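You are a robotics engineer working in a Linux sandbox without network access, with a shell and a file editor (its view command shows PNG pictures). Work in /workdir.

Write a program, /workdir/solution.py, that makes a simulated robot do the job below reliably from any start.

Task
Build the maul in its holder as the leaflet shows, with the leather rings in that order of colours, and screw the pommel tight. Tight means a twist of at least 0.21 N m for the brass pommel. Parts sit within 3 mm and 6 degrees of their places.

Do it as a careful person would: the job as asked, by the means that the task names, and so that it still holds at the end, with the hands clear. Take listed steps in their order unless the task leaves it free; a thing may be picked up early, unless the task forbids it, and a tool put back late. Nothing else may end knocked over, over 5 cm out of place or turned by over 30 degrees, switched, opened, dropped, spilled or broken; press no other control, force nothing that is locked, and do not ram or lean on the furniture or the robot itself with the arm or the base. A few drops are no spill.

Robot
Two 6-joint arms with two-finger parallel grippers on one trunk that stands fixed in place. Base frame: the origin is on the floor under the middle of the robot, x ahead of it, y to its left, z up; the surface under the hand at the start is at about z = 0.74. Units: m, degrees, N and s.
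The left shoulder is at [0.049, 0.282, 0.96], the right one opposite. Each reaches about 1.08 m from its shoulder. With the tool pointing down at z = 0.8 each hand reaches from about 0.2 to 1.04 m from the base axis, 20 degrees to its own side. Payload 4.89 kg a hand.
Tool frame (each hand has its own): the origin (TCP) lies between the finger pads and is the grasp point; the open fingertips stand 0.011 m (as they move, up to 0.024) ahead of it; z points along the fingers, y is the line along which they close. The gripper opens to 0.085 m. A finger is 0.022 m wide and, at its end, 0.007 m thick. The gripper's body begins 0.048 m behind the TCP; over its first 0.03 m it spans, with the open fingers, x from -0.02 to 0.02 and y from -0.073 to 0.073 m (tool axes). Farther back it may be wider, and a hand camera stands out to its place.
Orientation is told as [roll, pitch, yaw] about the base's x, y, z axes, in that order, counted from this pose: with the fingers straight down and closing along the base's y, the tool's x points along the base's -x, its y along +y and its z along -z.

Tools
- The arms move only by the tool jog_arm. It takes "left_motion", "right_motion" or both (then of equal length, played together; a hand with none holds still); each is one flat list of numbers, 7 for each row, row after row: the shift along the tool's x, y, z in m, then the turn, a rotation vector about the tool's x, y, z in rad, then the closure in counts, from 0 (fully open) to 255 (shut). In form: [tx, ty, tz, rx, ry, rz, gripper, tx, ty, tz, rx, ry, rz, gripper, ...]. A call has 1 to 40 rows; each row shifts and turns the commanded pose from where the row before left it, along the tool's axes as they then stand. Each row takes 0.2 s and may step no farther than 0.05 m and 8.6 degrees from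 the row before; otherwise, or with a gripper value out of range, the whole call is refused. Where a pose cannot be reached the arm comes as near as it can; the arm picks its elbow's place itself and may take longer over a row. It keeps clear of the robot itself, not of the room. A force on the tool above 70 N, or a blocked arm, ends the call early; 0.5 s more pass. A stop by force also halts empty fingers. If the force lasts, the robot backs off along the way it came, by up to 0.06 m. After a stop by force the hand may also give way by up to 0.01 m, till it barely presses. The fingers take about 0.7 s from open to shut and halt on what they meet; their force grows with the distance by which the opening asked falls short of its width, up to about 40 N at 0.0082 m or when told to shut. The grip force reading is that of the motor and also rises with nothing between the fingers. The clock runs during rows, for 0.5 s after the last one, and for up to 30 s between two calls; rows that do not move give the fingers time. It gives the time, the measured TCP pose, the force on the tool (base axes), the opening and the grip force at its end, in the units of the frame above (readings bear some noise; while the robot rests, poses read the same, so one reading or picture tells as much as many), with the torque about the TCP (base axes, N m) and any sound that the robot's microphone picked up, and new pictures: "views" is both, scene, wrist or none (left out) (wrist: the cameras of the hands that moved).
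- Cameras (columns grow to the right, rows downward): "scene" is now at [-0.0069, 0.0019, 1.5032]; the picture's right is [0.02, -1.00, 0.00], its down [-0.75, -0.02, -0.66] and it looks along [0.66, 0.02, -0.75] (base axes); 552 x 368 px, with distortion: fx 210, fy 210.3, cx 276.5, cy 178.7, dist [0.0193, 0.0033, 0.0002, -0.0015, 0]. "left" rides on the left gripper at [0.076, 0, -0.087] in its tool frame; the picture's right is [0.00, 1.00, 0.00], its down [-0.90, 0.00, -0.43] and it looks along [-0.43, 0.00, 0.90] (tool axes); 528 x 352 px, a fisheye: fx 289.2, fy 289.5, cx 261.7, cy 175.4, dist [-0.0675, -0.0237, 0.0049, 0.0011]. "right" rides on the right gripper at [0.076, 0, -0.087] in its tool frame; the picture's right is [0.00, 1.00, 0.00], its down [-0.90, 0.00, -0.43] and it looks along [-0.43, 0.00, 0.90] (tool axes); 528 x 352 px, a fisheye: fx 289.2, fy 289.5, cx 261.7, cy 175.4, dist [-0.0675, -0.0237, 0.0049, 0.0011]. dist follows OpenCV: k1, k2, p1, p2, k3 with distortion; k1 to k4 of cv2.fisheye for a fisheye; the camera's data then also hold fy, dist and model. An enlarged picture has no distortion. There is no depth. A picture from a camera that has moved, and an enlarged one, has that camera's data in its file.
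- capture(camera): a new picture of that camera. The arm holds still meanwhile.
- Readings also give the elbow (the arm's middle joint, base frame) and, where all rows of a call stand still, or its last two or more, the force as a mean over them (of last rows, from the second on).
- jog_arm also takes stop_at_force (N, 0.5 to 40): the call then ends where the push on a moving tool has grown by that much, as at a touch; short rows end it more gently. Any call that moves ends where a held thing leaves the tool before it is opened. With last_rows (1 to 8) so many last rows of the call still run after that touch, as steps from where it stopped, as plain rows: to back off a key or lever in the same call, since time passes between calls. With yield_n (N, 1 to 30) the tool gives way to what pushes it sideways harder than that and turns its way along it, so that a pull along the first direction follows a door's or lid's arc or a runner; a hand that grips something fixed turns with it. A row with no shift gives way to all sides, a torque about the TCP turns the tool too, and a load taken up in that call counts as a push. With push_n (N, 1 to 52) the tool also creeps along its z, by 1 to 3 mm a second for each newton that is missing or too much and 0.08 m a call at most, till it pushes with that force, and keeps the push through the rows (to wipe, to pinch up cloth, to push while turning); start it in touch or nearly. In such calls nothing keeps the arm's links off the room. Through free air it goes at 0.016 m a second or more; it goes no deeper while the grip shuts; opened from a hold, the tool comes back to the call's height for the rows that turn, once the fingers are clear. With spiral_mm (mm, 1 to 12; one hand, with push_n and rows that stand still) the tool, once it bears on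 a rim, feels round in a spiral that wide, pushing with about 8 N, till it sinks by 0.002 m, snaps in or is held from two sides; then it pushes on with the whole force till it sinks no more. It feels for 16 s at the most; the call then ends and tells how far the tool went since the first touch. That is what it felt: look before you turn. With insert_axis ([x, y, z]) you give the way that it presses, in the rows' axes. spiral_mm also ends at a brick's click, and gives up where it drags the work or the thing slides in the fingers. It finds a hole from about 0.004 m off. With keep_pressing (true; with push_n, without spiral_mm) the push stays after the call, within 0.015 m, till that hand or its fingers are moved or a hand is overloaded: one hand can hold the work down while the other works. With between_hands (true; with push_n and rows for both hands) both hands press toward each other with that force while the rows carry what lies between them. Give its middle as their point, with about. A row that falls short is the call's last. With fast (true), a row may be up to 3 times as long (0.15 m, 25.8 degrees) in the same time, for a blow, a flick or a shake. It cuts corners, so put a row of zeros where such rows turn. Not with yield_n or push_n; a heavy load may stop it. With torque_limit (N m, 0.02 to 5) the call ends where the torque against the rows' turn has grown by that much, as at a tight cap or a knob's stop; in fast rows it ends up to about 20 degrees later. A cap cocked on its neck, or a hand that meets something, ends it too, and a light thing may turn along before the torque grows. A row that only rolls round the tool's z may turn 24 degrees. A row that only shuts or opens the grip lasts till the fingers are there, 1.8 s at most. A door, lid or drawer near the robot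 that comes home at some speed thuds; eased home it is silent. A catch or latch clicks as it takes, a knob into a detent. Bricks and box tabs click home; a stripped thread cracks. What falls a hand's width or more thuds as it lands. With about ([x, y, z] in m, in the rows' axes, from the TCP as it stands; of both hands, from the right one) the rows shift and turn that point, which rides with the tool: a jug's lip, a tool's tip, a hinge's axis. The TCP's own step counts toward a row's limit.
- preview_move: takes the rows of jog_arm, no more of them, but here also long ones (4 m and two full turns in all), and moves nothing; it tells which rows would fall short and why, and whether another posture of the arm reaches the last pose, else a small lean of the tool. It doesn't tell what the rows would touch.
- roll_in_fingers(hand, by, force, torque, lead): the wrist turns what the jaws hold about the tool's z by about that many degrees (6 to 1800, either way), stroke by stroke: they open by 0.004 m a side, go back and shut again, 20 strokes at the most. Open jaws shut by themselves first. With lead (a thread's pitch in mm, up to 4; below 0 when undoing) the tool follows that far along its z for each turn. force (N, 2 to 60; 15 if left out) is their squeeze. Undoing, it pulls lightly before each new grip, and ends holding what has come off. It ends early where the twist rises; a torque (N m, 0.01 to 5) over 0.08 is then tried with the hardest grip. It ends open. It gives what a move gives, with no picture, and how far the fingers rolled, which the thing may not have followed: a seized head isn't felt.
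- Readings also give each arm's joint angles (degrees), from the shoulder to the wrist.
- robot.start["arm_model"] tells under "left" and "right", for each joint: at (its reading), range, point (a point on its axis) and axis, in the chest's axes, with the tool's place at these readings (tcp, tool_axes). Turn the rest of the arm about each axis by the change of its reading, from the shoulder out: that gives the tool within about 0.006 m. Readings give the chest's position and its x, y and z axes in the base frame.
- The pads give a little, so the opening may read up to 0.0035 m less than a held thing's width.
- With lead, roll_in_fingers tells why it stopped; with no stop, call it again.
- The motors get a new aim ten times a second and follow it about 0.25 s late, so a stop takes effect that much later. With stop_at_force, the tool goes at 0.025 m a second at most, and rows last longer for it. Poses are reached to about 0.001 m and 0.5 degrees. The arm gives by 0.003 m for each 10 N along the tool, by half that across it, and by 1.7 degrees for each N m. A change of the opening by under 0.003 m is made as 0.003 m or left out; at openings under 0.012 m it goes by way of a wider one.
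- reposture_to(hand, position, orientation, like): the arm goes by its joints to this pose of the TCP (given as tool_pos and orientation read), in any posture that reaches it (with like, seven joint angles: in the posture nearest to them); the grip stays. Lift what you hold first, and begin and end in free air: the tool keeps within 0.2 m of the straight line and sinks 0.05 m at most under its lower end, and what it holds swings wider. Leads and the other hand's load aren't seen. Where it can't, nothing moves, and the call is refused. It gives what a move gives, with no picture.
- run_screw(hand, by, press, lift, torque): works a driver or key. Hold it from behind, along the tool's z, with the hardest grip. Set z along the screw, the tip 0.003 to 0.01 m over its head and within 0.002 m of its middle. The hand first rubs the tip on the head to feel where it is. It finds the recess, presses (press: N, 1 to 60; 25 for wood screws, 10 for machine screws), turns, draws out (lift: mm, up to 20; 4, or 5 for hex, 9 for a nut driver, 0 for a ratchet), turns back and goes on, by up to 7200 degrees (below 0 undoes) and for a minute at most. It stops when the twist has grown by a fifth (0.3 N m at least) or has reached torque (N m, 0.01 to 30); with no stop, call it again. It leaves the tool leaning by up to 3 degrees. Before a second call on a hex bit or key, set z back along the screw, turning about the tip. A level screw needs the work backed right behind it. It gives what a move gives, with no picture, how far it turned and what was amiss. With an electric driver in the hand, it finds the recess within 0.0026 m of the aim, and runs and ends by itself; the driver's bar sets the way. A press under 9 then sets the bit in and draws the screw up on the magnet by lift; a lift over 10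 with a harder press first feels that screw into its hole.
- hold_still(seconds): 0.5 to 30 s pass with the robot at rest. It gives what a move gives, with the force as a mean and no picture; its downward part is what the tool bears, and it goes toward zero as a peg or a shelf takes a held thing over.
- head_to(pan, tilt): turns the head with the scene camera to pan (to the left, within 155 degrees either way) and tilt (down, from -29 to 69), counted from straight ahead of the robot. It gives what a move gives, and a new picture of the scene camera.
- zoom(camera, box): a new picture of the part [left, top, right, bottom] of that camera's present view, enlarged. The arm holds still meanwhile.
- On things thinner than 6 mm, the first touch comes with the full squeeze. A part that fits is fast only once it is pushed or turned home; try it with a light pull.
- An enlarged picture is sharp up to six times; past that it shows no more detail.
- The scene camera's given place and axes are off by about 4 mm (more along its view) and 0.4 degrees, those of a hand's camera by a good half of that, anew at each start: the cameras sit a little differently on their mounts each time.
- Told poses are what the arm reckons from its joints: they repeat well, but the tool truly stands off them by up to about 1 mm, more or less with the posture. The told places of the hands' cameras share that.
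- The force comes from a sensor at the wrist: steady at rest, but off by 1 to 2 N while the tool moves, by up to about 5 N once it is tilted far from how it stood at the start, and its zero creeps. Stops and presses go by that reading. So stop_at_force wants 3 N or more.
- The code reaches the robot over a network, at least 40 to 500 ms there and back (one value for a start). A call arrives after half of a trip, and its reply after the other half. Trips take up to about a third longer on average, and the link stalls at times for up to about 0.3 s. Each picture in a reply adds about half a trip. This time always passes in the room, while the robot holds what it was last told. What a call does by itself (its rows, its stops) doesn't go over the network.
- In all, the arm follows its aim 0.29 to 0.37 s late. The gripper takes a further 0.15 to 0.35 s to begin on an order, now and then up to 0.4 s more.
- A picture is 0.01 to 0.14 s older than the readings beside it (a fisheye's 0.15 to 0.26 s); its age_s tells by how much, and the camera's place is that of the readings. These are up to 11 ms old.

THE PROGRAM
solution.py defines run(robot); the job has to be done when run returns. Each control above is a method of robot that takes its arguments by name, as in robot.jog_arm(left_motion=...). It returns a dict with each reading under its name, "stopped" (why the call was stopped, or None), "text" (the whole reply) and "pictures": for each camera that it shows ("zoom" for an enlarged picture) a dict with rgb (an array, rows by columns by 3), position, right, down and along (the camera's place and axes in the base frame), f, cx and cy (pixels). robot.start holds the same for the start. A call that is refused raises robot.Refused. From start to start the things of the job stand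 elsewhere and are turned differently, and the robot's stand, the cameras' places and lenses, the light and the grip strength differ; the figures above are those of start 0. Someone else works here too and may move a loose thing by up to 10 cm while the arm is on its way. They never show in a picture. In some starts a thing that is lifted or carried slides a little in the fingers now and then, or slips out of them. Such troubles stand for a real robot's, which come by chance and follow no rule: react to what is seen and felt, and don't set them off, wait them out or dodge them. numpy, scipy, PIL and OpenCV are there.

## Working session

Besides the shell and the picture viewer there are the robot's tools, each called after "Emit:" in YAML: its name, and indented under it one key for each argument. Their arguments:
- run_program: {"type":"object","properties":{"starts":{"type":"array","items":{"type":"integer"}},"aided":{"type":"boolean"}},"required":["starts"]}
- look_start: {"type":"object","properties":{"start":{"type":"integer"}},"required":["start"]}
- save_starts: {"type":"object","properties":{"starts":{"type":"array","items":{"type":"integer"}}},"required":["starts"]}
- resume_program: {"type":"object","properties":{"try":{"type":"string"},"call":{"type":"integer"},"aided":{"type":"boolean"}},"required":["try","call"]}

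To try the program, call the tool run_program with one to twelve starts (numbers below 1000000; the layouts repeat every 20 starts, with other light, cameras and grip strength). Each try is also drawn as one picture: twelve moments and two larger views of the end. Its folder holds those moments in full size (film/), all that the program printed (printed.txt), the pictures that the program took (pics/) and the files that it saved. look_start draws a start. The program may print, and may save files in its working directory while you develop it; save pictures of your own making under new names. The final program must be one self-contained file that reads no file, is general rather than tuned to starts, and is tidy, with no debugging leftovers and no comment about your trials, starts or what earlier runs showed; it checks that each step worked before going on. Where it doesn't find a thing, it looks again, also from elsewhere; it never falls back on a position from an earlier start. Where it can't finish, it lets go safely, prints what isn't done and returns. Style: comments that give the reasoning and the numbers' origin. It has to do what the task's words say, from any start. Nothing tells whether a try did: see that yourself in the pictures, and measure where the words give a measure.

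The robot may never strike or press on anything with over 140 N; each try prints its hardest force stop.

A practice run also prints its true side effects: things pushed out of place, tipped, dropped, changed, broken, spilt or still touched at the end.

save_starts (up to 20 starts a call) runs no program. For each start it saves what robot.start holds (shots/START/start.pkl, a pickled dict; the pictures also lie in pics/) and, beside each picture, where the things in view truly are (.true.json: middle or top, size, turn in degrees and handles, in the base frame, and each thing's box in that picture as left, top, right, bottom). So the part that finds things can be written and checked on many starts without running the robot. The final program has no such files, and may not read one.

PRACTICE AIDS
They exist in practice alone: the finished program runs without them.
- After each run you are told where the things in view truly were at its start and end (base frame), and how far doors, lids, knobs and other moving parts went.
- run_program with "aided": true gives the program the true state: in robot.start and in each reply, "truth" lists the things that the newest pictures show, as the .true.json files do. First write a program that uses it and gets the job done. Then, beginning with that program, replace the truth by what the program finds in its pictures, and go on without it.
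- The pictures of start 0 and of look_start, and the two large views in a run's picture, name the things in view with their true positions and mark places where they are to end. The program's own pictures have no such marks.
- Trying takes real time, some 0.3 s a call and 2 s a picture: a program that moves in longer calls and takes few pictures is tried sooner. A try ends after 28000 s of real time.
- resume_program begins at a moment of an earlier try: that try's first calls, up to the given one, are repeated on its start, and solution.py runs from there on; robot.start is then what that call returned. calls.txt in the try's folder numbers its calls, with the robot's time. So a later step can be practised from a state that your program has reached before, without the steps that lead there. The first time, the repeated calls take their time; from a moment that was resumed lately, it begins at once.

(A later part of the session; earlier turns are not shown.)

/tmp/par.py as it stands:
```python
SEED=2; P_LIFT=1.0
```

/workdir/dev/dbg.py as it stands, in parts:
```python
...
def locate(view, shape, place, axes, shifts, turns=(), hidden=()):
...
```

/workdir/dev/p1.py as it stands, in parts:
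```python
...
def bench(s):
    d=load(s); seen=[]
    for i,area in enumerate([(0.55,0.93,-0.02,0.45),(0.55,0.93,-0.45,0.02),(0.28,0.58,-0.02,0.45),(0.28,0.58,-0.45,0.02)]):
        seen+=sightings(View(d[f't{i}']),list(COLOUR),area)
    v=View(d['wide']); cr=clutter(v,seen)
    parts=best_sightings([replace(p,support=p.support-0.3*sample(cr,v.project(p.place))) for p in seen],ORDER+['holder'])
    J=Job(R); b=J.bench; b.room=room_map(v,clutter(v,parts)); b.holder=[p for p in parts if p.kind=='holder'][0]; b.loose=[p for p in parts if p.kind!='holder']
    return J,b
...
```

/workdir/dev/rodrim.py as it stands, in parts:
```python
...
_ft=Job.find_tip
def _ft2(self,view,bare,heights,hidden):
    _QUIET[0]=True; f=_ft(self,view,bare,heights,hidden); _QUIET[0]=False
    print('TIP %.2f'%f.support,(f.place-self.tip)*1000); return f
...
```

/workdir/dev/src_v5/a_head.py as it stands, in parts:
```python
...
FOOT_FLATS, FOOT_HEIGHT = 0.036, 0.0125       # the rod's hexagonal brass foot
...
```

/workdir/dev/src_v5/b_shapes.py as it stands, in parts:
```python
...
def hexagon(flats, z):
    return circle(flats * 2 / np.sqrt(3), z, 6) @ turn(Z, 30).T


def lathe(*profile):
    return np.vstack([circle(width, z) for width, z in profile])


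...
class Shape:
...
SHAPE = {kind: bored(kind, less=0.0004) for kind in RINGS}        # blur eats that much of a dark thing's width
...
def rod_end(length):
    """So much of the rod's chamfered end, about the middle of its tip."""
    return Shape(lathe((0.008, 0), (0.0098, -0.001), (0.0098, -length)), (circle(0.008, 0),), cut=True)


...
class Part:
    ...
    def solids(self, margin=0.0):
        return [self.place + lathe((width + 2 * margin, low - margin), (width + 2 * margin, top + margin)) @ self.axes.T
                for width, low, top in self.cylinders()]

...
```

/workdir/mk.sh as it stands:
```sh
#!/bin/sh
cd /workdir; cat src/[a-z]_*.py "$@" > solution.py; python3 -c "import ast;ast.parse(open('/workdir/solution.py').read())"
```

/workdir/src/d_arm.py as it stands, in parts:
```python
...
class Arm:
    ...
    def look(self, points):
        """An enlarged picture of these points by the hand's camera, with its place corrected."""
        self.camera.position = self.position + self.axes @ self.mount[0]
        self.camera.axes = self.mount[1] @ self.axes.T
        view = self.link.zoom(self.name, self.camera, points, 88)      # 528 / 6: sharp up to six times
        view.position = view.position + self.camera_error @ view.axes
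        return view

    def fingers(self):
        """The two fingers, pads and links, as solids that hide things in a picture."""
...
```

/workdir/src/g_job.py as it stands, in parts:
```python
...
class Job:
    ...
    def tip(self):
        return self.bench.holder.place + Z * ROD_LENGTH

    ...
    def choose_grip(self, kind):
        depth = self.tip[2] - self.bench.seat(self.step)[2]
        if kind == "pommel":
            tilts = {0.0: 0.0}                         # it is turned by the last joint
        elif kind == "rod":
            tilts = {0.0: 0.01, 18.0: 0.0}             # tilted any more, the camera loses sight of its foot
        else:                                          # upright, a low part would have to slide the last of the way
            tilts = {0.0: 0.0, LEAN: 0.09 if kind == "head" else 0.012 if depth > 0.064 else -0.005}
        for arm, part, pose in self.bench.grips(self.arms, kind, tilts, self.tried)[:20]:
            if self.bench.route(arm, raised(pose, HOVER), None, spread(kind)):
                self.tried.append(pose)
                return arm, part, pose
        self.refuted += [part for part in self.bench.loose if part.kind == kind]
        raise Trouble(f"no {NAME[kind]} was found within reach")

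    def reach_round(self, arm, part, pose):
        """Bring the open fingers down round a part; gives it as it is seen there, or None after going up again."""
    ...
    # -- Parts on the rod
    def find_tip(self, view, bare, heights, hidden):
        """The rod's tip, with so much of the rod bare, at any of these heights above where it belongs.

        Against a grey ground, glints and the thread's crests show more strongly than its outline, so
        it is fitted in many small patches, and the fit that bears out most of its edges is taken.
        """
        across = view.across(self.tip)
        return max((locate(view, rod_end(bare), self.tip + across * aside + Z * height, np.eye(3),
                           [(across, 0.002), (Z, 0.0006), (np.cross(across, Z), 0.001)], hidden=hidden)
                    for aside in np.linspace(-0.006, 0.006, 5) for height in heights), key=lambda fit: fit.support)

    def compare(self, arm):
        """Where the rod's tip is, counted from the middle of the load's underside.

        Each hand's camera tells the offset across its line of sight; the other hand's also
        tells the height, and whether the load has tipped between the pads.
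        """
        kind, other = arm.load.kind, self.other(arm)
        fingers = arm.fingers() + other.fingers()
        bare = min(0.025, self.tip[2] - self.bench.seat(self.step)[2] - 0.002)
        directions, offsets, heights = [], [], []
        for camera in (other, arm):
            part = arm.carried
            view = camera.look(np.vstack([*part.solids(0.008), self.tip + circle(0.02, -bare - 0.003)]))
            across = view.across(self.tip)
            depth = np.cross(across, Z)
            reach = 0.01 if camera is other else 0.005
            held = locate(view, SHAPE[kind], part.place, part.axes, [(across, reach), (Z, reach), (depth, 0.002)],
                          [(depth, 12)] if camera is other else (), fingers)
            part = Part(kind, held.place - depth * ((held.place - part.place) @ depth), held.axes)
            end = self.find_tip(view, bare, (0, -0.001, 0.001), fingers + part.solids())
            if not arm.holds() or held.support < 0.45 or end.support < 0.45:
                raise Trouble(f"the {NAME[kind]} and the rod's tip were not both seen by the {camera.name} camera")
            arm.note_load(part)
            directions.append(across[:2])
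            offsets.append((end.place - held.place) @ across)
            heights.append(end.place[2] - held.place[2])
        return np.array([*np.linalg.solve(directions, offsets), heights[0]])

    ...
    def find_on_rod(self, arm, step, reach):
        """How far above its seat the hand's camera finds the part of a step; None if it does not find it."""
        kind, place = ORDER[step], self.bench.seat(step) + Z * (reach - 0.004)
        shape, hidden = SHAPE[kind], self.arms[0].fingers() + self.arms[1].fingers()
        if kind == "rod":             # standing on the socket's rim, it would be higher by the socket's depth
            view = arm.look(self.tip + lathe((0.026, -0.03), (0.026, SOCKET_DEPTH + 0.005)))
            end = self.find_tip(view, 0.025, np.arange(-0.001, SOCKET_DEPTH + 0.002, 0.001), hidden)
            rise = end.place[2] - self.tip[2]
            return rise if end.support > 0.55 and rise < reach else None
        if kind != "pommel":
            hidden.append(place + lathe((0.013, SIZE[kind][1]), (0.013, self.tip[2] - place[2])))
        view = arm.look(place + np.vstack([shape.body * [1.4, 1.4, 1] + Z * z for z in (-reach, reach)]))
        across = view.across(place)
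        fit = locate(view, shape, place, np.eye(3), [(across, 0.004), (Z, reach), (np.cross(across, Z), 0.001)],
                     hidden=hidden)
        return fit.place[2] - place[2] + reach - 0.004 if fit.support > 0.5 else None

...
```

View /tmp/m.png

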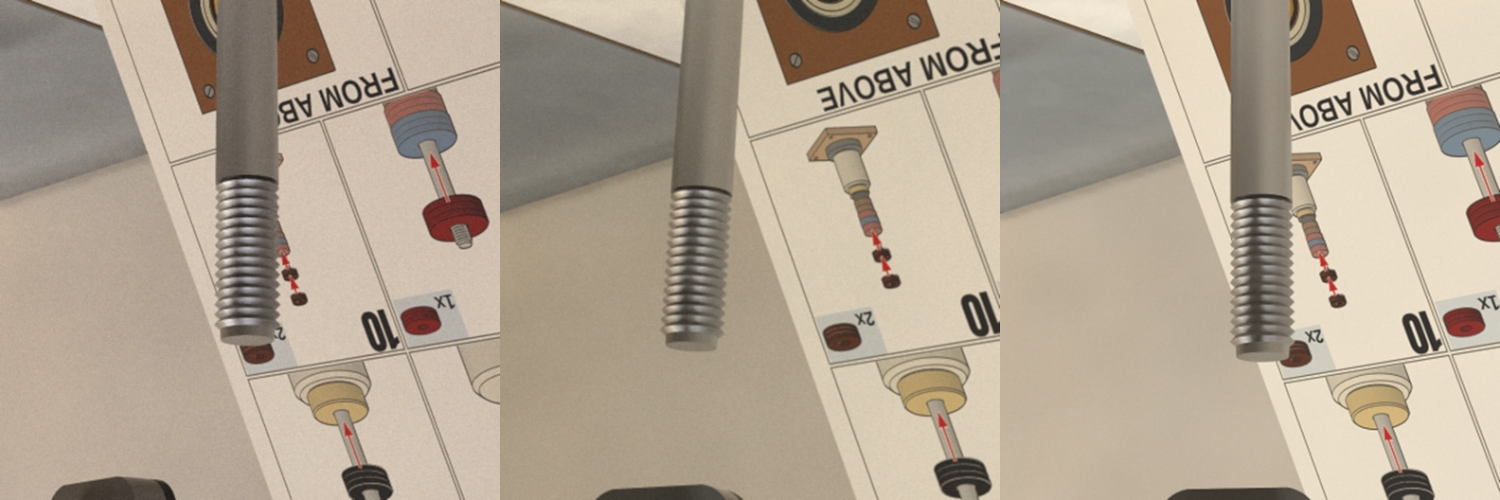

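```bash
cd /workdir && python3 - <<'E'
p='src/g_job.py'; s=open(p).read()
old=s[s.index('    def find_tip(self'):s.index('    def compare(self')]
new='''    def find_tip(self, view, bare, hidden):
        """The rod's tip, with so much of the rod bare, near where it belongs.

        Against a grey ground, glints and the thread's crests show more strongly than its outline, so
        it is fitted in many small patches, and the fit that bears out most of its edges is taken.
        """
        across = view.across(self.tip)
        return max((locate(view, rod_end(bare), self.tip + across * aside + Z * up, np.eye(3),
                           [(across, 0.002), (Z, 0.0006), (np.cross(across, Z), 0.001)], hidden=hidden)
                    for aside in np.linspace(-0.006, 0.006, 5) for up in (0, -0.001, 0.001)),
                   key=lambda fit: fit.support)

'''
s=s.replace(old,new)
s=s.replace("self.find_tip(view, bare, (0, -0.001, 0.001), fingers + part.solids())","self.find_tip(view, bare, fingers + part.solids())")
old=s[s.index('        if kind == "rod":             # standing on the socket'):s.index('        return fit.place[2] - place[2] + reach')]
new='''        if kind == "rod":
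            # An empty socket passes for the foot's top, and any crest of the thread for the tip: both must be seen.
            if self.find_tip(arm.look(self.tip + lathe((0.026, -0.03), (0.026, 0.005))), 0.025, hidden).support < 0.5:
                return None
            shape, least = Shape(hexagon(FOOT_FLATS, FOOT_HEIGHT)), 0.75      # a foot on the rim hides half of that
        if kind != "pommel":
            hidden.append(place + lathe((0.013, shape.body[:, 2].max()), (0.013, self.tip[2] - place[2])))
        view = arm.look(place + np.vstack([shape.body * [1.4, 1.4, 1] + Z * z for z in (-reach, reach)]))
        across = view.across(place)
        fit = locate(view, shape, place, self.bench.holder.axes,
                     [(across, 0.004), (Z, reach), (np.cross(across, Z), 0.001)], hidden=hidden)
'''
s=s.replace(old,new)
s=s.replace("        shape, hidden = SHAPE[kind], self.arms[0].fingers() + self.arms[1].fingers()\n","        shape, least, hidden = SHAPE[kind], 0.5, self.arms[0].fingers() + self.arms[1].fingers()\n")
s=s.replace("+ reach - 0.004 if fit.support > 0.5 else None","+ reach - 0.004 if fit.support > least else None")
open(p,'w').write(s)
p='dev/rodrim.py'; s=open(p).read()
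s=s.replace("bare,heights,hidden","bare,hidden").replace("yaw+25","yaw+TURNS[rng.integers(len(TURNS))]")
open(p,'w').write(s)
E
echo "SEED=1; RANGE=(0.0015,0.003); TURNS=[0,0,5,25]" >/tmp/par.py; ./mk.sh dev/dbg.py /tmp/par.py dev/rodrim.py; sed -n '/def find_on_rod/,/def is_on_rod/p' src/g_job.py
```

```text
    def find_on_rod(self, arm, step, reach):
        """How far above its seat the hand's camera finds the part of a step; None if it does not find it."""
        kind, place = ORDER[step], self.bench.seat(step) + Z * (reach - 0.004)
        shape, least, hidden = SHAPE[kind], 0.5, self.arms[0].fingers() + self.arms[1].fingers()
        if kind == "rod":
            # An empty socket passes for the foot's top, and any crest of the thread for the tip: both must be seen.
            if self.find_tip(arm.look(self.tip + lathe((0.026, -0.03), (0.026, 0.005))), 0.025, hidden).support < 0.5:
                return None
            shape, least = Shape(hexagon(FOOT_FLATS, FOOT_HEIGHT)), 0.75      # a foot on the rim hides half of that
        if kind != "pommel":
            hidden.append(place + lathe((0.013, shape.body[:, 2].max()), (0.013, self.tip[2] - place[2])))
        view = arm.look(place + np.vstack([shape.body * [1.4, 1.4, 1] + Z * z for z in (-reach, reach)]))
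        across = view.across(place)
        fit = locate(view, shape, place, self.bench.holder.axes,
                     [(across, 0.004), (Z, reach), (np.cross(across, Z), 0.001)], hidden=hidden)
        return fit.place[2] - place[2] + reach - 0.004 if fit.support > least else None

    def is_on_rod(self, first, reach=0.004):
```

Emit:
run_program:
  starts: [47,5,10,13,2,18]
  aided: true

```text
start 47: the program ran to its end; ended at 68 s after 31 calls; force stops 0; side effects: none; picture: runs/054_start47/film.png
truly, at the start (base frame, m): core rod middle [0.685, -0.199, 0.84], turned 62.0 degrees; maul head middle [0.678, 0.096, 0.771], turned -78.0 degrees; brass ferrule middle [0.753, -0.098, 0.746], turned 3.0 degrees; leather ring middle [0.489, -0.312, 0.745], turned 61.0 degrees; leather ring middle [0.765, 0.056, 0.745], turned 89.0 degrees; leather ring middle [0.424, -0.135, 0.745], turned -69.0 degrees; leather ring middle [0.571, 0.03, 0.745], turned 178.0 degrees; leather ring middle [0.563, -0.366, 0.745], turned -159.0 degrees; leather ring middle [0.579, -0.174, 0.745], turned -97.0 degrees; leather ring middle [0.531, -0.105, 0.745], turned 69.0 degrees; leather ring middle [0.742, -0.265, 0.745], turned 144.0 degrees; leather ring middle [0.59, 0.103, 0.745], turned -149.0 degrees; brass pommel middle [0.502, -0.181, 0.752], turned 113.0 degrees; pony jaw middle [0.558, -0.489, 0.831], turned -90.0 degrees; pony jaw middle [0.48, -0.489, 0.831], turned -90.0 degrees; spacer block middle [0.402, -0.495, 0.793], turned -90.0 degrees
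truly, at the end (base frame, m): core rod middle [0.65, -0.07, 0.852], turned 90.0 degrees; maul head middle [0.678, 0.096, 0.771], turned -78.0 degrees; brass ferrule middle [0.753, -0.098, 0.746], turned 3.0 degrees; leather ring middle [0.489, -0.312, 0.745], turned 61.0 degrees; leather ring middle [0.765, 0.056, 0.745], turned 89.0 degrees; leather ring middle [0.424, -0.135, 0.745], turned -69.0 degrees; leather ring middle [0.571, 0.03, 0.745], turned 178.0 degrees; leather ring middle [0.563, -0.366, 0.745], turned -159.0 degrees; leather ring middle [0.579, -0.174, 0.745], turned -97.0 degrees; leather ring middle [0.531, -0.105, 0.745], turned 69.0 degrees; leather ring middle [0.742, -0.265, 0.745], turned 144.0 degrees; leather ring middle [0.59, 0.103, 0.745], turned -149.0 degrees; brass pommel middle [0.502, -0.181, 0.752], turned 113.0 degrees; maul leaflet middle [0.928, -0.135, 0.873], turned -90.0 degrees; silver concho middle [0.705, 0.232, 0.762], turned 90.0 degrees; leather rosette middle [0.705, 0.294, 0.759], turned -90.0 degrees
RIM [ 2.53 -0.14  0.  ]
Step 1, rod: test drop.
TIP 0.90 [ 1.9  -2.42 -1.  ]
stopped as planned

start 5: the program ran to its end; ended at 263 s after 103 calls; force stops 0; side effects: none; picture: runs/054_start5/film.png
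truly, at the start (base frame, m): core rod middle [0.457, -0.082, 0.84], turned -151.0 degrees; maul head middle [0.365, 0.201, 0.771], turned 30.0 degrees; brass ferrule middle [0.721, -0.164, 0.746], turned -128.0 degrees; leather ring middle [0.722, 0.037, 0.745], turned -18.0 degrees; leather ring middle [0.694, 0.103, 0.745], turned 121.0 degrees; leather ring middle [0.439, 0.012, 0.745], turned 11.0 degrees; leather ring middle [0.582, 0.273, 0.745], turned 13.0 degrees; leather ring middle [0.721, -0.247, 0.745], turned -119.0 degrees; leather ring middle [0.616, 0.146, 0.745], turned 160.0 degrees; leather ring middle [0.491, -0.161, 0.745], turned -69.0 degrees; leather ring middle [0.626, -0.216, 0.745], turned 61.0 degrees; leather ring middle [0.554, -0.113, 0.745], turned -15.0 degrees; brass pommel middle [0.494, 0.004, 0.752], turned 11.0 degrees; pony jaw middle [0.508, -0.389, 0.831], turned -90.0 degrees; pony jaw middle [0.43, -0.389, 0.831], turned -90.0 degrees; jaw rack middle [0.43, -0.395, 0.752], turned -90.0 degrees
truly, at the end (base frame, m): core rod middle [0.6, 0.03, 0.852], turned -150.0 degrees; maul head middle [0.365, 0.201, 0.771], turned 30.0 degrees; brass ferrule middle [0.723, -0.165, 0.746], turned -126.0 degrees; leather ring middle [0.722, 0.037, 0.745], turned -18.0 degrees; leather ring middle [0.694, 0.103, 0.745], turned 121.0 degrees; leather ring middle [0.439, 0.012, 0.745], turned 11.0 degrees; leather ring middle [0.582, 0.273, 0.745], turned 13.0 degrees; leather ring middle [0.721, -0.247, 0.745], turned -119.0 degrees; leather ring middle [0.616, 0.146, 0.745], turned 160.0 degrees; leather ring middle [0.491, -0.161, 0.745], turned -69.0 degrees; leather ring middle [0.626, -0.216, 0.745], turned 61.0 degrees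; leather ring middle [0.671, -0.125, 0.745], turned -74.0 degrees; brass pommel middle [0.494, 0.004, 0.752], turned 11.0 degrees; maul leaflet middle [0.873, 0.017, 0.873], turned -92.0 degrees; pony jaw middle [0.508, -0.389, 0.831], turned -90.0 degrees; pony jaw middle [0.43, -0.389, 0.831], turned -90.0 degrees
RIM [-0.39  2.64  0.  ]
Step 1, rod: test drop.
TIP 0.17 [ 5.83  5.68 -0.93]
TIP 0.17 [ 5.53 -5.5   2.11]
BEFORE [([0.559, -0.055, 0.759], 98, [0.718, 0.801])]
COLOUR [-0.98  0.23  0.6 ] 0.52
RIGHTED False
Step 1, rod: the rod is no longer where it was seen.
BEFORE [([0.484, -0.044, 0.84], 0, [0.74, 0.939])]
COLOUR [-1.01  0.3   0.28] 0.04
RIGHTED False
TIP 0.92 [ 0.52  0.87 -1.24]
stopped as planned

start 10: the program ran to its end; ended at 389 s after 157 calls; force stops 0; side effects: none; picture: runs/054_start10/film.png
truly, at the start (base frame, m): core rod middle [0.697, -0.114, 0.84], turned 105.0 degrees; maul head middle [0.617, 0.295, 0.771], turned -142.0 degrees; brass ferrule middle [0.48, -0.189, 0.746], turned 80.0 degrees; leather ring middle [0.515, -0.034, 0.745], turned -43.0 degrees; leather ring middle [0.554, -0.136, 0.745], turned 65.0 degrees; leather ring middle [0.666, 0.18, 0.745], turned -125.0 degrees; leather ring middle [0.556, 0.172, 0.745], turned 8.0 degrees; leather ring middle [0.373, -0.014, 0.745], turned 65.0 degrees; leather ring middle [0.471, 0.233, 0.745], turned -3.0 degrees; leather ring middle [0.385, -0.091, 0.745], turned 170.0 degrees; leather ring middle [0.476, 0.088, 0.745], turned -151.0 degrees; leather ring middle [0.717, 0.043, 0.745], turned -138.0 degrees; brass pommel middle [0.403, -0.148, 0.752], turned 159.0 degrees; pony jaw middle [0.508, -0.339, 0.831], turned -90.0 degrees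; pony jaw middle [0.43, -0.339, 0.831], turned -90.0 degrees; jaw rack middle [0.43, -0.345, 0.752], turned -90.0 degrees
truly, at the end (base frame, m): core rod middle [0.496, -0.001, 0.84], turned 79.0 degrees; maul head middle [0.617, 0.295, 0.771], turned -142.0 degrees; brass ferrule middle [0.48, -0.189, 0.746], turned 80.0 degrees; leather ring middle [0.515, -0.034, 0.745], turned -43.0 degrees; leather ring middle [0.554, -0.136, 0.745], turned 65.0 degrees; leather ring middle [0.666, 0.18, 0.745], turned -125.0 degrees; leather ring middle [0.556, 0.172, 0.745], turned 8.0 degrees; leather ring middle [0.373, -0.014, 0.745], turned 65.0 degrees; leather ring middle [0.471, 0.233, 0.745], turned -3.0 degrees; leather ring middle [0.385, -0.091, 0.745], turned 170.0 degrees; leather ring middle [0.473, 0.089, 0.745], turned -151.0 degrees; leather ring middle [0.717, 0.043, 0.745], turned -138.0 degrees; brass pommel middle [0.403, -0.148, 0.752], turned 159.0 degrees; pony jaw middle [0.508, -0.339, 0.831], turned -90.0 degrees; pony jaw middle [0.43, -0.339, 0.831], turned -90.0 degrees; spacer block middle [0.352, -0.345, 0.793], turned -90.0 degrees
RIM [1.28 1.89 0.  ]
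Step 1, rod: test drop.
TIP 0.84 [ 1.08  1.02 -0.25]
TIP 0.87 [0.26 0.72 1.3 ]
BEFORE [([0.601, 0.082, 0.863], 0, [0.763, 0.962])]
COLOUR [-0.85  0.21  0.76] 0.76
TIP 0.64 [-5.38 -2.69  1.87]
TIP 0.73 [-4.05 -1.   -0.12]
RIGHTED False
Step 1, rod: the grip missed the rod.
BEFORE [([0.598, 0.079, 0.863], 3, [0.762, 0.963])]
COLOUR [-0.78  0.2   0.76] 0.83
TIP 0.65 [-4.06 -3.87 -1.11]
TIP 0.70 [-3.38 -0.57 -0.06]
RIGHTED False
Step 1, rod: the grip missed the rod.
BEFORE [([0.509, 0.055, 0.759], 98, [0.723, 0.796])]
COLOUR [-1.13  0.26  0.81] 0.39
RIGHTED False
Step 1, rod: the rod is no longer where it was seen.
stopped as planned

start 13: the program ran to its end; ended at 268 s after 102 calls; force stops 0; side effects: none; picture: runs/054_start13/film.png
truly, at the start (base frame, m): core rod middle [0.454, -0.12, 0.84], turned -109.0 degrees; maul head middle [0.707, 0.236, 0.771], turned -30.0 degrees; brass ferrule middle [0.852, -0.123, 0.746], turned 79.0 degrees; leather ring middle [0.471, -0.21, 0.745], turned 156.0 degrees; leather ring middle [0.528, -0.083, 0.745], turned 60.0 degrees; leather ring middle [0.74, -0.01, 0.745], turned 46.0 degrees; leather ring middle [0.424, 0.154, 0.745], turned -87.0 degrees; leather ring middle [0.738, 0.152, 0.745], turned 17.0 degrees; leather ring middle [0.481, 0.059, 0.745], turned 160.0 degrees; leather ring middle [0.737, -0.175, 0.745], turned 130.0 degrees; leather ring middle [0.525, 0.158, 0.745], turned -125.0 degrees; leather ring middle [0.605, 0.243, 0.745], turned 68.0 degrees; brass pommel middle [0.679, -0.096, 0.752], turned -53.0 degrees; pony jaw middle [0.558, -0.339, 0.831], turned -90.0 degrees; pony jaw middle [0.48, -0.339, 0.831], turned -90.0 degrees; spacer block middle [0.402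, -0.345, 0.793], turned -90.0 degrees
truly, at the end (base frame, m): core rod middle [0.65, 0.08, 0.852], turned -90.0 degrees; maul head middle [0.707, 0.236, 0.771], turned -30.0 degrees; brass ferrule middle [0.852, -0.123, 0.746], turned 79.0 degrees; leather ring middle [0.471, -0.21, 0.745], turned 156.0 degrees; leather ring middle [0.528, -0.083, 0.745], turned 60.0 degrees; leather ring middle [0.74, -0.01, 0.745], turned 46.0 degrees; leather ring middle [0.424, 0.154, 0.745], turned -87.0 degrees; leather ring middle [0.803, 0.143, 0.745], turned 15.0 degrees; leather ring middle [0.481, 0.059, 0.745], turned 160.0 degrees; leather ring middle [0.737, -0.175, 0.745], turned 130.0 degrees; leather ring middle [0.525, 0.158, 0.745], turned -125.0 degrees; leather ring middle [0.605, 0.243, 0.745], turned 68.0 degrees; brass pommel middle [0.679, -0.096, 0.752], turned -53.0 degrees; maul leaflet middle [0.937, 0.139, 0.873], turned -88.0 degrees; pony jaw middle [0.558, -0.339, 0.831], turned -90.0 degrees; pony jaw middle [0.48, -0.339, 0.831], turned -90.0 degrees
RIM [-1.31  1.78  0.  ]
Step 1, rod: test drop.
TIP 0.75 [ 2.    1.14 -0.95]
TIP 0.75 [ 0.88 -0.47  1.53]
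BEFORE [([0.65, 0.08, 0.862], 2, [0.762, 0.963])]
COLOUR [-0.77  0.22  0.78] 0.82
TIP 0.02 [-5.28 -5.27 -1.  ]
TIP 0.25 [-1.28  1.24  0.55]
RIGHTED False
TIP 0.88 [ 2.38  3.39 -0.29]
stopped as planned

start 2: the program ran to its end; ended at 187 s after 81 calls; force stops 0; side effects: none; picture: runs/054_start2/film.png
truly, at the start (base frame, m): core rod middle [0.719, 0.164, 0.84], turned 60.0 degrees; maul head middle [0.459, 0.054, 0.771], turned -146.0 degrees; brass ferrule middle [0.364, -0.186, 0.746], turned 61.0 degrees; leather ring middle [0.604, 0.19, 0.745], turned 5.0 degrees; leather ring middle [0.429, 0.179, 0.745], turned -170.0 degrees; leather ring middle [0.637, -0.043, 0.745], turned 136.0 degrees; leather ring middle [0.72, 0.043, 0.745], turned -124.0 degrees; leather ring middle [0.449, -0.133, 0.745], turned 155.0 degrees; leather ring middle [0.561, 0.295, 0.745], turned -96.0 degrees; leather ring middle [0.564, -0.078, 0.745], turned 22.0 degrees; leather ring middle [0.55, -0.138, 0.745], turned -119.0 degrees; leather ring middle [0.557, -0.016, 0.745], turned 77.0 degrees; brass pommel middle [0.552, 0.198, 0.752], turned -86.0 degrees; pony jaw middle [0.508, -0.339, 0.831], turned -90.0 degrees; pony jaw middle [0.43, -0.339, 0.831], turned -90.0 degrees; silver concho middle [0.655, 0.382, 0.762], turned 90.0 degrees
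truly, at the end (base frame, m): core rod middle [0.6, 0.08, 0.852], turned -30.0 degrees; maul head middle [0.459, 0.054, 0.771], turned -146.0 degrees; brass ferrule middle [0.364, -0.186, 0.746], turned 61.0 degrees; leather ring middle [0.604, 0.19, 0.745], turned 5.0 degrees; leather ring middle [0.429, 0.179, 0.745], turned -170.0 degrees; leather ring middle [0.637, -0.043, 0.745], turned 136.0 degrees; leather ring middle [0.72, 0.043, 0.745], turned -124.0 degrees; leather ring middle [0.449, -0.133, 0.745], turned 155.0 degrees; leather ring middle [0.561, 0.295, 0.745], turned -96.0 degrees; leather ring middle [0.564, -0.078, 0.745], turned 22.0 degrees; leather ring middle [0.55, -0.138, 0.745], turned -119.0 degrees; leather ring middle [0.557, -0.016, 0.745], turned 77.0 degrees; brass pommel middle [0.552, 0.198, 0.752], turned -86.0 degrees; maul leaflet middle [0.869, 0.05, 0.873], turned -90.0 degrees; pony jaw middle [0.508, -0.339, 0.831], turned -90.0 degrees; pony jaw middle [0.43, -0.339, 0.831], turned -90.0 degrees
RIM [0.18 1.67 0.  ]
Step 1, rod: test drop.
TIP 0.18 [ 5.63  5.73 -0.05]
TIP 0.20 [ 1.13 -1.02  1.23]
BEFORE [([0.599, -0.017, 0.76], 99, [0.719, 0.801])]
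COLOUR [-1.17  0.22  0.46] 0.17
RIGHTED False
TIP 0.90 [1.58 1.14 0.35]
stopped as planned

start 18: the program ran to its end; ended at 246 s after 89 calls; force stops 0; side effects: none; picture: runs/054_start18/film.png
truly, at the start (base frame, m): core rod middle [0.605, 0.012, 0.84], turned 55.0 degrees; maul head middle [0.8, 0.132, 0.771], turned -77.0 degrees; brass ferrule middle [0.765, -0.195, 0.746], turned -103.0 degrees; leather ring middle [0.77, -0.08, 0.745], turned -175.0 degrees; leather ring middle [0.805, 0.05, 0.745], turned -20.0 degrees; leather ring middle [0.532, -0.134, 0.745], turned 62.0 degrees; leather ring middle [0.689, 0.152, 0.745], turned -120.0 degrees; leather ring middle [0.489, -0.244, 0.745], turned -50.0 degrees; leather ring middle [0.563, 0.205, 0.745], turned -34.0 degrees; leather ring middle [0.636, -0.184, 0.745], turned -159.0 degrees; leather ring middle [0.586, 0.086, 0.745], turned -115.0 degrees; leather ring middle [0.772, 0.237, 0.745], turned 95.0 degrees; brass pommel middle [0.683, -0.097, 0.752], turned -102.0 degrees; pony jaw middle [0.608, -0.389, 0.831], turned -90.0 degrees; pony jaw middle [0.53, -0.389, 0.831], turned -90.0 degrees; jaw rack middle [0.53, -0.395, 0.752], turned -90.0 degrees
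truly, at the end (base frame, m): core rod middle [0.7, 0.03, 0.852], turned 30.0 degrees; maul head middle [0.8, 0.132, 0.771], turned -77.0 degrees; brass ferrule middle [0.765, -0.195, 0.746], turned -103.0 degrees; leather ring middle [0.77, -0.08, 0.745], turned -175.0 degrees; leather ring middle [0.805, 0.05, 0.745], turned -20.0 degrees; leather ring middle [0.532, -0.134, 0.745], turned 62.0 degrees; leather ring middle [0.689, 0.152, 0.745], turned -120.0 degrees; leather ring middle [0.489, -0.244, 0.745], turned -50.0 degrees; leather ring middle [0.563, 0.205, 0.745], turned -34.0 degrees; leather ring middle [0.636, -0.184, 0.745], turned -159.0 degrees; leather ring middle [0.586, 0.086, 0.745], turned -115.0 degrees; leather ring middle [0.772, 0.237, 0.745], turned 95.0 degrees; brass pommel middle [0.683, -0.097, 0.752], turned -102.0 degrees; maul leaflet middle [0.968, -0.051, 0.873], turned -88.0 degrees; pony jaw middle [0.608, -0.389, 0.831], turned -90.0 degrees; pony jaw middle [0.53, -0.389, 0.831], turned -90.0 degrees
RIM [2.62 1.08 0.  ]
Step 1, rod: test drop.
TIP 0.32 [2.91 3.14 0.55]
TIP 0.09 [ 0.85 -0.8  -0.97]
BEFORE [([0.617, -0.016, 0.759], 98, [0.721, 0.798])]
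COLOUR [-1.04  0.26  0.76] 0.52
RIGHTED False
TIP 0.90 [ 0.69 -0.8  -0.02]
stopped as planned
```

```bash
cd /workdir && grep -v "^   seen" runs/054_start10/log.txt | sed -n '/test drop/,$p' | cut -c1-210 | head -90; for s in 47 5 13 2 18; do echo $s; grep -A1 ">> TIP" runs/054_start$s/log.txt | grep fit; done
```

```text
>> Step 1, rod: test drop.
-- is_on_rod left
#31 59.6 jog_ l [514.8 164.8 981.1] [0.1, -35.8, -45.0] F [0.6, 0.7, -0.8] T [-0.2, 0.02, -0.09] w 0.0751 0.0   
>> TIP 0.84 [ 1.08  1.02 -0.25]
   fit019 other sup 0.48 at [598.11  82.2  754.14] d [-2.21  1.75  2.14] rot [0. 0. 0.]
#34 63.5 jog_ r [515.3  -4.5 980.4] [-0.1, -36.1, 45.1] F [0.0, 0.0, -0.5] T [0.06, -0.01, 0.01] w 0.0751 0.1   
>> TIP 0.87 [0.26 0.72 1.3 ]
   fit020 other sup 0.60 at [598.35  77.51 754.73] d [-1.98 -2.94  2.73] rot [0. 0. 0.]
-- survey
#37 66.8 jog_ l [ 519.7  440.5 1119.3] [-0.2, -0.1, 0.1] F [-0.1, -0.2, 0.3] T [0.06, -0.03, -0.02] w 0.0751 0.0   
#38 70.1 jog_ r [ 519.1 -439.9 1120.4] [-0.2, -0.2, 0.1] F [0.7, -0.2, 0.6] T [0.02, 0.13, 0.01] w 0.0751 0.1   
#42 77.7 jog_ l [ 679.8  199.3 1100.3] [-0.1, -0.1, 0.1] F [0.1, -0.4, 0.7] T [0.07, 0.01, -0.01] w 0.0853 0.1   
#44 80.5 jog_ l [ 520.6  440.1 1120.2] [-0.2, -0.2, 0.1] F [0.1, -0.1, 1.4] T [0.02, 0.0, -0.03] w 0.0853 0.0   
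#45 85.6 jog_ r [ 680.3 -200.1 1099.8] [0.0, 0.0, 0.1] F [0.5, -0.5, 0.4] T [0.06, 0.08, 0.0] w 0.0853 0.0   
#47 89.2 jog_ r [ 520.3 -439.4 1120.2] [0.0, 0.0, 0.1] F [-0.1, -0.8, 0.2] T [0.12, 0.01, 0.01] w 0.0853 0.1   
#48 93.4 jog_ l [ 418.8  200.7 1099.6] [-0.1, -0.1, 0.1] F [0.1, 0.2, 0.0] T [-0.02, 0.01, -0.02] w 0.0853 0.1   
#50 95.9 jog_ l [ 520.9  441.2 1120.2] [-0.2, -0.1, 0.1] F [-0.2, -0.3, 0.3] T [0.05, -0.06, -0.03] w 0.0853 0.0   
#51 100.2 jog_ r [ 420.3 -199.3 1099.9] [-0.1, 0.0, 0.1] F [0.5, -0.4, 0.4] T [0.06, 0.07, 0.02] w 0.0853 0.1   
#53 102.7 jog_ r [ 519.9 -440.3 1119.7] [0.0, 0.1, 0.1] F [0.3, 0.1, 1.0] T [-0.01, 0.07, 0.02] w 0.0853 0.0   
>> BEFORE [([0.601, 0.082, 0.863], 0, [0.763, 0.962])]
>> COLOUR [-0.85  0.21  0.76] 0.76
#57 108.4 jog_ l [514.5 165.4 980.6] [0.1, -36.0, -45.2] F [-0.4, 0.3, -0.5] T [-0.11, -0.1, -0.01] w 0.0751 0.1   
#58 111.4 jog_ l [542.4 137.  811.5] [0.2, -44.8, -45.4] F [-0.7, 0.2, -0.5] T [-0.1, -0.13, 0.02] w 0.0853 0.0   
#59 117.7 jog_ l [599.6  80.4 811.3] [0.2, -44.8, -45.4] F [-0.4, 1.2, -0.9] T [-0.25, -0.14, -0.08] w 0.0853 0.1 {'stop_at_force': 5.0}  
#60 120.2 jog_ l [599.6  79.6 811.6] [0.2, -44.8, -45.4] F [-0.28, 0.72, -0.94] T [-0.19, -0.1, -0.08] w 0.0119 0.1   
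#61 123.0 jog_ l [543.5 136.4 812.2] [0.3, -45.0, -45.3] F [-0.2, -0.3, -1.1] T [-0.1, -0.13, 0.0] w 0.0853 0.0   
#62 125.7 jog_ l [515.4 166.  981. ] [-0.1, -36.2, -45.0] F [0.3, 0.1, -0.8] T [-0.09, -0.03, -0.07] w 0.0751 0.1   
#63 129.9 jog_ r [515.8  -4.  981.4] [-0.2, -35.9, 44.9] F [0.9, -0.9, -0.4] T [0.14, 0.08, 0.11] w 0.0751 0.1   
#64 133.4 jog_ r [543.9  24.5 811.6] [0.1, -44.9, 44.8] F [0.0, -0.7, -0.7] T [0.14, -0.05, 0.06] w 0.0853 0.0   
#65 139.7 jog_ r [601.1  81.  812.1] [0.1, -44.9, 44.8] F [0.1, -0.4, -1.0] T [0.13, -0.05, 0.03] w 0.0853 0.1 {'stop_at_force': 5.0}  
#66 141.9 jog_ r [601.1  80.9 812.2] [0.1, -44.9, 44.8] F [0.08, -0.42, -0.94] T [0.11, -0.03, 0.04] w 0.0116 0.1   
#67 144.6 jog_ r [544.2  24.1 811.6] [0.1, -44.9, 44.8] F [0.8, 0.3, -0.7] T [0.05, 0.05, 0.03] w 0.0853 0.1   
#68 148.7 jog_ r [515.   -4.4 980.9] [0.1, -36.2, 44.9] F [0.13, -0.87, -1.05] T [0.19, -0.01, 0.07] w 0.0751 0.1   
-- is_on_rod left
>> TIP 0.64 [-5.38 -2.69  1.87]
   fit021 other sup 0.51 at [597.74  82.68 754.8 ] d [-2.58  2.23  2.8 ] rot [0. 0. 0.]
>> TIP 0.73 [-4.05 -1.   -0.12]
   fit022 other sup 0.56 at [598.86  77.62 754.23] d [-1.46 -2.83  2.23] rot [0. 0. 0.]
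>> RIGHTED False
-- take rod
#73 153.9 jog_ l [ 608.7   81.2 1010.8] [-0.3, 0.1, -45.0] F [-0.1, -0.2, 0.5] T [0.04, 0.0, 0.0] w 0.0405 0.1   
   fit023 rod sup 0.53 at [601.92  80.28 764.42] d [-7.08 -0.72  1.42] rot [ 0.    0.   22.98]
   fit024 rod sup 0.31 at [603.    77.86 752.66] d [-6.   -3.14 12.66] rot [ 0.    0.   23.49]
   fit025 rod sup 0.53 at [601.92  80.28 764.41] d [-7.08 -0.72 12.41] rot [ 0.    0.   22.98]
   fit026 rod sup 0.53 at [601.92  80.28 764.42] d [-7.08 -0.72  1.42] rot [ 0.    0.   22.98]
#75 160.8 jog_ l [719.5 105.4 851.6] [-0.2, -0.1, 12.1] F [0.0, -0.1, 0.2] T [0.02, -0.02, -0.01] w 0.0405 0.1   
#76 165.6 jog_ l [720.5 104.2 766.6] [-0.2, -0.2, 12.1] F [-0.6, 0.2, 0.8] T [-0.01, -0.09, 0.01] w 0.0405 0.0 {'stop_at_force': 6.0}  
#77 167.5 jog_ l [720.5 104.2 766.6] [-0.2, -0.2, 12.1] F [-0.43, 0.24, 0.75] T [-0.01, -0.05, 0.01] w 0.0 32.2   
>> Step 1, rod: the grip missed the rod.
#78 169.8 jog_ l [720.8 104.3 824.2] [0.3, -0.1, 12.1] F [-0.3, 0.0, 0.1] T [0.0, -0.04, 0.01] w 0.0401 0.1   
-- survey
#79 173.4 jog_ l [ 520.1  439.5 1120.9] [0.2, -0.1, -0.2] F [-0.2, 0.2, -0.1] T [-0.02, -0.03, 0.0] w 0.0401 0.1   
#80 176.8 jog_ r [ 520.6 -440.8 1119.7] [0.0, -0.3, 0.0] F [0.7, 0.2, 0.3] T [-0.03, 0.12, 0.01] w 0.0751 0.1   
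#84 185.3 jog_ l [ 680.4  200.  1100.2] [0.0, 0.2, -0.1] F [-0.2, 0.3, 0.5] T [-0.03, -0.04, 0.01] w 0.0853 0.0   
#86 188.1 jog_ l [ 519.9  440.3 1120.5] [-0.1, 0.1, -0.1] F [-0.5, -0.4, 0.2] T [0.05, -0.09, -0.01] w 0.0853 0.0   
#87 193.0 jog_ r [ 679.8 -199.9 1099.7] [0.1, 0.0, 0.0] F [0.0, -0.5, 0.5] T [0.07, 0.01, 0.02] w 0.0853 0.0   
#89 195.7 jog_ r [ 520.  -440.7 1119.8] [0.2, -0.1, 0.0] F [0.9, 0.0, 0.2] T [0.0, 0.14, 0.01] w 0.0853 0.0   
#90 200.0 jog_ l [ 419.9  199.1 1100.3] [0.0, 0.1, -0.1] F [0.5, -0.1, 0.0] T [0.03, 0.04, -0.04] w 0.0853 0.0   
#92 202.6 jog_ l [ 520.5  440.3 1120.1] [-0.1, 0.2, -0.1] F [0.4, -0.2, 0.5] T [0.06, 0.04, -0.01] w 0.0853 0.0   
#93 206.6 jog_ r [ 420.  -200.4 1099.9] [0.0, -0.1, 0.0] F [1.3, -1.0, 0.1] T [0.15, 0.18, 0.01] w 0.0853 0.1   
#95 209.2 jog_ r [ 520.7 -440.6 1120. ] [0.1, 0.0, 0.0] F [0.2, 0.2, 0.5] T [-0.04, 0.04, 0.01] w 0.0853 0.1   
>> BEFORE [([0.598, 0.079, 0.863], 3, [0.762, 0.963])]
>> COLOUR [-0.78  0.2   0.76] 0.83
#99 215.4 jog_ l [515.5 165.5 980.9] [0.1, -35.7, -44.7] F [-0.2, 0.6, -0.3] T [-0.13, -0.05, -0.05] w 0.0751 0.1   
#100 218.2 jog_ l [543.4 136.8 811.7] [0.2, -44.9, -45.0] F [-0.3, 0.6, -0.6] T [-0.15, -0.12, -0.02] w 0.0853 0.0   
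#101 224.6 jog_ l [600.8  79.5 811.5] [0.2, -44.9, -45.0] F [-0.1, 0.7, -0.7] T [-0.17, -0.08, -0.05] w 0.0853 0.0 {'stop_at_force': 5.0}  
#102 226.8 jog_ l [600.8  79.6 811.5] [0.2, -44.9, -45.0] F [-0.08, 0.58, -0.76] T [-0.17, -0.1, -0.03] w 0.0116 0.1   
#103 230.0 jog_ l [543.5 137.4 811.5] [0.2, -45.0, -45.0] F [-0.1, -0.4, -0.6] T [-0.07, -0.11, 0.03] w 0.0853 0.0   
#104 232.9 jog_ l [515.5 166.5 981.4] [-0.1, -36.1, -45.2] F [0.3, 0.2, -0.7] T [-0.1, -0.04, -0.06] w 0.0751 0.1   
#105 237.1 jog_ r [514.6  -4.5 981.1] [0.2, -35.8, 44.8] F [0.8, -0.6, -0.3] T [0.11, 0.06, 0.09] w 0.0751 0.1   
#106 240.3 jog_ r [543.4  23.7 810.9] [-0.1, -45.0, 45.1] F [0.2, 0.2, -0.2] T [0.02, -0.01, 0.0] w 0.0853 0.1   
#107 246.7 jog_ r [599.6  80.3 811.3] [-0.1, -44.9, 45.1] F [-0.3, -0.6, -0.6] T [0.12, -0.1, 0.02] w 0.0853 0.0 {'stop_at_force': 5.0}  
#108 249.2 jog_ r [599.7  80.3 811.4] [-0.1, -45.0, 45.1] F [-0.19, -0.66, -0.48] T [0.09, -0.09, 0.01] w 0.0116 0.0   
#109 251.9 jog_ r [544.2  23.9 811.6] [-0.1, -45.0, 45.1] F [-0.5, 0.6, -0.7] T [0.03, -0.1, -0.07] w 0.0853 0.0   
#110 256.0 jog_ r [515.6  -4.3 980.4] [0.0, -35.9, 45.1] F [0.14, -0.12, -0.26] T [0.01, 0.07, 0.04] w 0.0751 0.1   
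-- is_on_rod left
>> TIP 0.65 [-4.06 -3.87 -1.11]
   fit027 other sup 0.51 at [597.66  82.58 754.55] d [-2.66  2.13  2.55] rot [0. 0. 0.]
>> TIP 0.70 [-3.38 -0.57 -0.06]
   fit028 other sup 0.54 at [599.08  77.76 753.77] d [-1.25 -2.69  1.77] rot [0. 0. 0.]
>> RIGHTED False
-- take rod
#115 261.4 jog_ l [ 612.5   81.2 1011.5] [0.0, 0.0, -75.3] F [-0.3, 0.3, 0.9] T [-0.05, -0.04, -0.01] w 0.0405 0.1   
   fit029 rod sup 0.56 at [601.93  79.78 763.5 ] d [-10.07  -1.22   0.5 ] rot [ 0.    0.   22.93]
   fit030 rod sup 0.23 at [601.44  72.98 737.16] d [-10.56  -8.02  -2.84] rot [  0.     0.   -35.75]
   fit031 rod sup 0.56 at [601.94  79.76 763.46] d [-10.06  -1.24  11.46] rot [ 0.    0.   22.93]
   fit032 rod sup 0.56 at [601.93  79.78 763.5 ] d [-10.07  -1.22   0.5 ] rot [ 0.    0.   22.93]
#117 269.1 jog_ l [694.5  96.9 852.6] [0.1, 0.3, 11.1] F [-0.2, -0.4, 0.2] T [0.04, -0.03, 0.0] w 0.0405 0.0   
#118 273.9 jog_ l [694.1  96.9 768.9] [0.1, 0.3, 11.0] F [0.1, 0.2, 0.4] T [-0.04, -0.01, -0.01] w 0.0405 0.2 {'stop_at_force': 6.0}  
#119 275.8 jog_ l [694.2  96.9 769. ] [0.1, 0.3, 11.0] F [0.29, 0.06, 0.52] T [-0.02, 0.03, -0.01] w 0.0 31.9   
47
   fit016 other sup 1.00 at [649.09 -69.17 752.33] d [-0.58  0.29  0.33] rot [0. 0. 0.]
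5
   fit029 other sup 1.00 at [598.48  30.08 752.07] d [-1.35 -0.15  0.07] rot [0. 0. 0.]
13
   fit016 other sup 0.35 at [646.85  80.98 752.62] d [-2.26  2.04  0.62] rot [0. 0. 0.]
   fit017 other sup 0.36 at [648.6   79.16 752.12] d [-0.51  0.22  0.12] rot [0. 0. 0.]
   fit030 other sup 1.00 at [649.19  80.19 753.46] d [0.08 1.25 1.46] rot [0. 0. 0.]
2
   fit032 other sup 1.00 at [599.83  79.72 753.21] d [ 0.6  -0.13  1.21] rot [0. 0. 0.]
18
   fit038 other sup 1.00 at [699.68  30.88 752.9 ] d [-0.28 -1.45  0.9 ] rot [0. 0. 0.]
```

```bash
cd /workdir && python3 - <<'E'
import cv2,numpy as np
ims=[cv2.imread(f'runs/054_start10/fit0{n}.jpg') for n in ('23_rod','29_rod','19_other')]+[cv2.imread('runs/054_start47/fit016_other.jpg')]
cv2.imwrite('/tmp/m.png',np.hstack([cv2.resize(im,(int(im.shape[1]*420/im.shape[0]),420)) for im in ims]))
E
grep -v "^   seen" runs/054_start10/log.txt | sed -n '/^#119/,$p' | cut -c1-170 | grep -v "^#1[23]" | head -40
```

```text
#119 275.8 jog_ l [694.2  96.9 769. ] [0.1, 0.3, 11.0] F [0.29, 0.06, 0.52] T [-0.02, 0.03, -0.01] w 0.0 31.9   
>> Step 1, rod: the grip missed the rod.
-- survey
>> BEFORE [([0.509, 0.055, 0.759], 98, [0.723, 0.796])]
>> COLOUR [-1.13  0.26  0.81] 0.39
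>> RIGHTED False
-- take rod
#141 326.2 jog_ l [ 618.2   84.  1011.2] [0.1, -0.2, -14.9] F [0.0, 0.7, 0.7] T [-0.09, 0.0, -0.02] w 0.0401 0.1   
   fit033 rod sup 0.34 at [599.36  81.15 756.57] d [-18.64  -2.85  -6.43] rot [ 0.    0.   -0.08]
   fit034 rod sup 0.27 at [600.58  80.53 755.3 ] d [-17.42  -3.47  15.3 ] rot [0.   0.   0.08]
   fit035 rod sup 0.32 at [599.42  81.12 756.5 ] d [-18.58  -2.88   4.5 ] rot [0.   0.   0.05]
   fit036 rod sup 0.34 at [599.36  81.15 756.57] d [-18.64  -2.85  -6.43] rot [ 0.    0.   -0.08]
#143 333.1 jog_ l [554.4  69.1 851.7] [-0.1, -44.9, 13.2] F [0.6, 0.8, 0.7] T [-0.14, 0.11, -0.08] w 0.0401 0.0   
#144 337.1 jog_ l [555.3  68.9 777.2] [0.1, -44.9, 13.1] F [-0.2, 1.2, 0.7] T [-0.19, 0.06, -0.13] w 0.0401 0.1 {'stop_at_force': 6.0} stopped in row 4 (left hand): FORCE
#145 338.4 jog_ l [555.   69.5 850.7] [0.0, -44.9, 13.1] F [0.1, 1.3, 0.3] T [-0.18, 0.0, -0.13] w 0.0401 0.1   
#146 345.2 jog_ l [554.8  70.  850.6] [0.3, 45.1, -166.8] F [0.2, 1.4, 0.7] T [-0.19, 0.07, -0.15] w 0.0401 0.1   
#147 349.2 jog_ l [554.6  69.2 776.6] [0.3, 45.1, -166.8] F [0.1, 0.7, 1.2] T [-0.14, 0.07, -0.07] w 0.0401 0.6 {'stop_at_force': 6.0} stopped in row 4 (left hand): FORCE
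#148 350.5 jog_ l [554.2  69.5 850.6] [0.3, 45.1, -166.8] F [0.4, 1.1, 0.1] T [-0.14, 0.03, -0.14] w 0.0401 0.0   
#149 357.4 jog_ l [496.6  55.6 846.6] [0.3, -45.2, 12.7] F [0.2, 0.9, 0.4] T [-0.14, 0.05, -0.07] w 0.0401 0.1   
#150 362.1 jog_ l [496.7  55.5 763.7] [0.1, -45.3, 12.8] F [-0.1, 2.2, 5.5] T [-0.19, 0.09, -0.13] w 0.0401 0.0 {'stop_at_force': 6.0}  
#151 364.1 jog_ l [496.3  55.2 764.8] [0.0, -45.6, 12.9] F [-1.22, 1.34, 7.67] T [-0.1, 0.02, -0.13] w 0.0095 44.0   
#152 365.4 jog_ l [496.3  55.8 803. ] [-0.2, -45.3, 13.0] F [0.2, 1.4, -1.8] T [-0.21, 0.2, -0.14] w 0.0095 43.5   
-- set_down left
#153 374.5 jog_ l [495.5  -0.9 910. ] [0.3, 48.3, 0.2] F [-1.57, -2.52, 0.04] T [0.22, -0.44, -0.19] w 0.0095 43.3   
#154 382.4 jog_ l [495.4  -1.2 858.4] [0.3, 48.3, 0.2] F [-1.7, -2.3, -0.1] T [0.23, -0.43, -0.23] w 0.0095 43.7 {'stop_at_force': 4.0}  
#155 384.8 jog_ l [495.1  -0.4 971.9] [-0.4, 48.3, 0.2] F [-2.0, -1.8, 1.7] T [0.17, -0.38, -0.21] w 0.0401 0.1   
-- take rod
#156 389.1 jog_ l [479.9   0.2 988.5] [0.0, 0.4, -44.9] F [-0.2, -0.13, 0.41] T [0.04, -0.03, -0.02] w 0.0401 0.0   
   fit037 rod sup 0.39 at [492.84   2.34 739.79] d [12.73  2.18 -0.21] rot [  0.     0.   -10.31]
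   fit038 rod sup 0.43 at [493.49   1.78 739.95] d [13.38  1.62 -0.05] rot [  0.    0.  -10.6]
   fit039 rod sup 0.63 at [494.87   0.58 739.6 ] d [ 14.76   0.43 -12.4 ] rot [  0.     0.   -11.14]
   fit040 rod sup 0.67 at [495.65  -0.15 744.92] d [ 15.54  -0.31 -18.08] rot [ 0.    0.   -9.34]
>> Step 1, rod: the rod is no longer where it was seen.
>> stopped as planned
```

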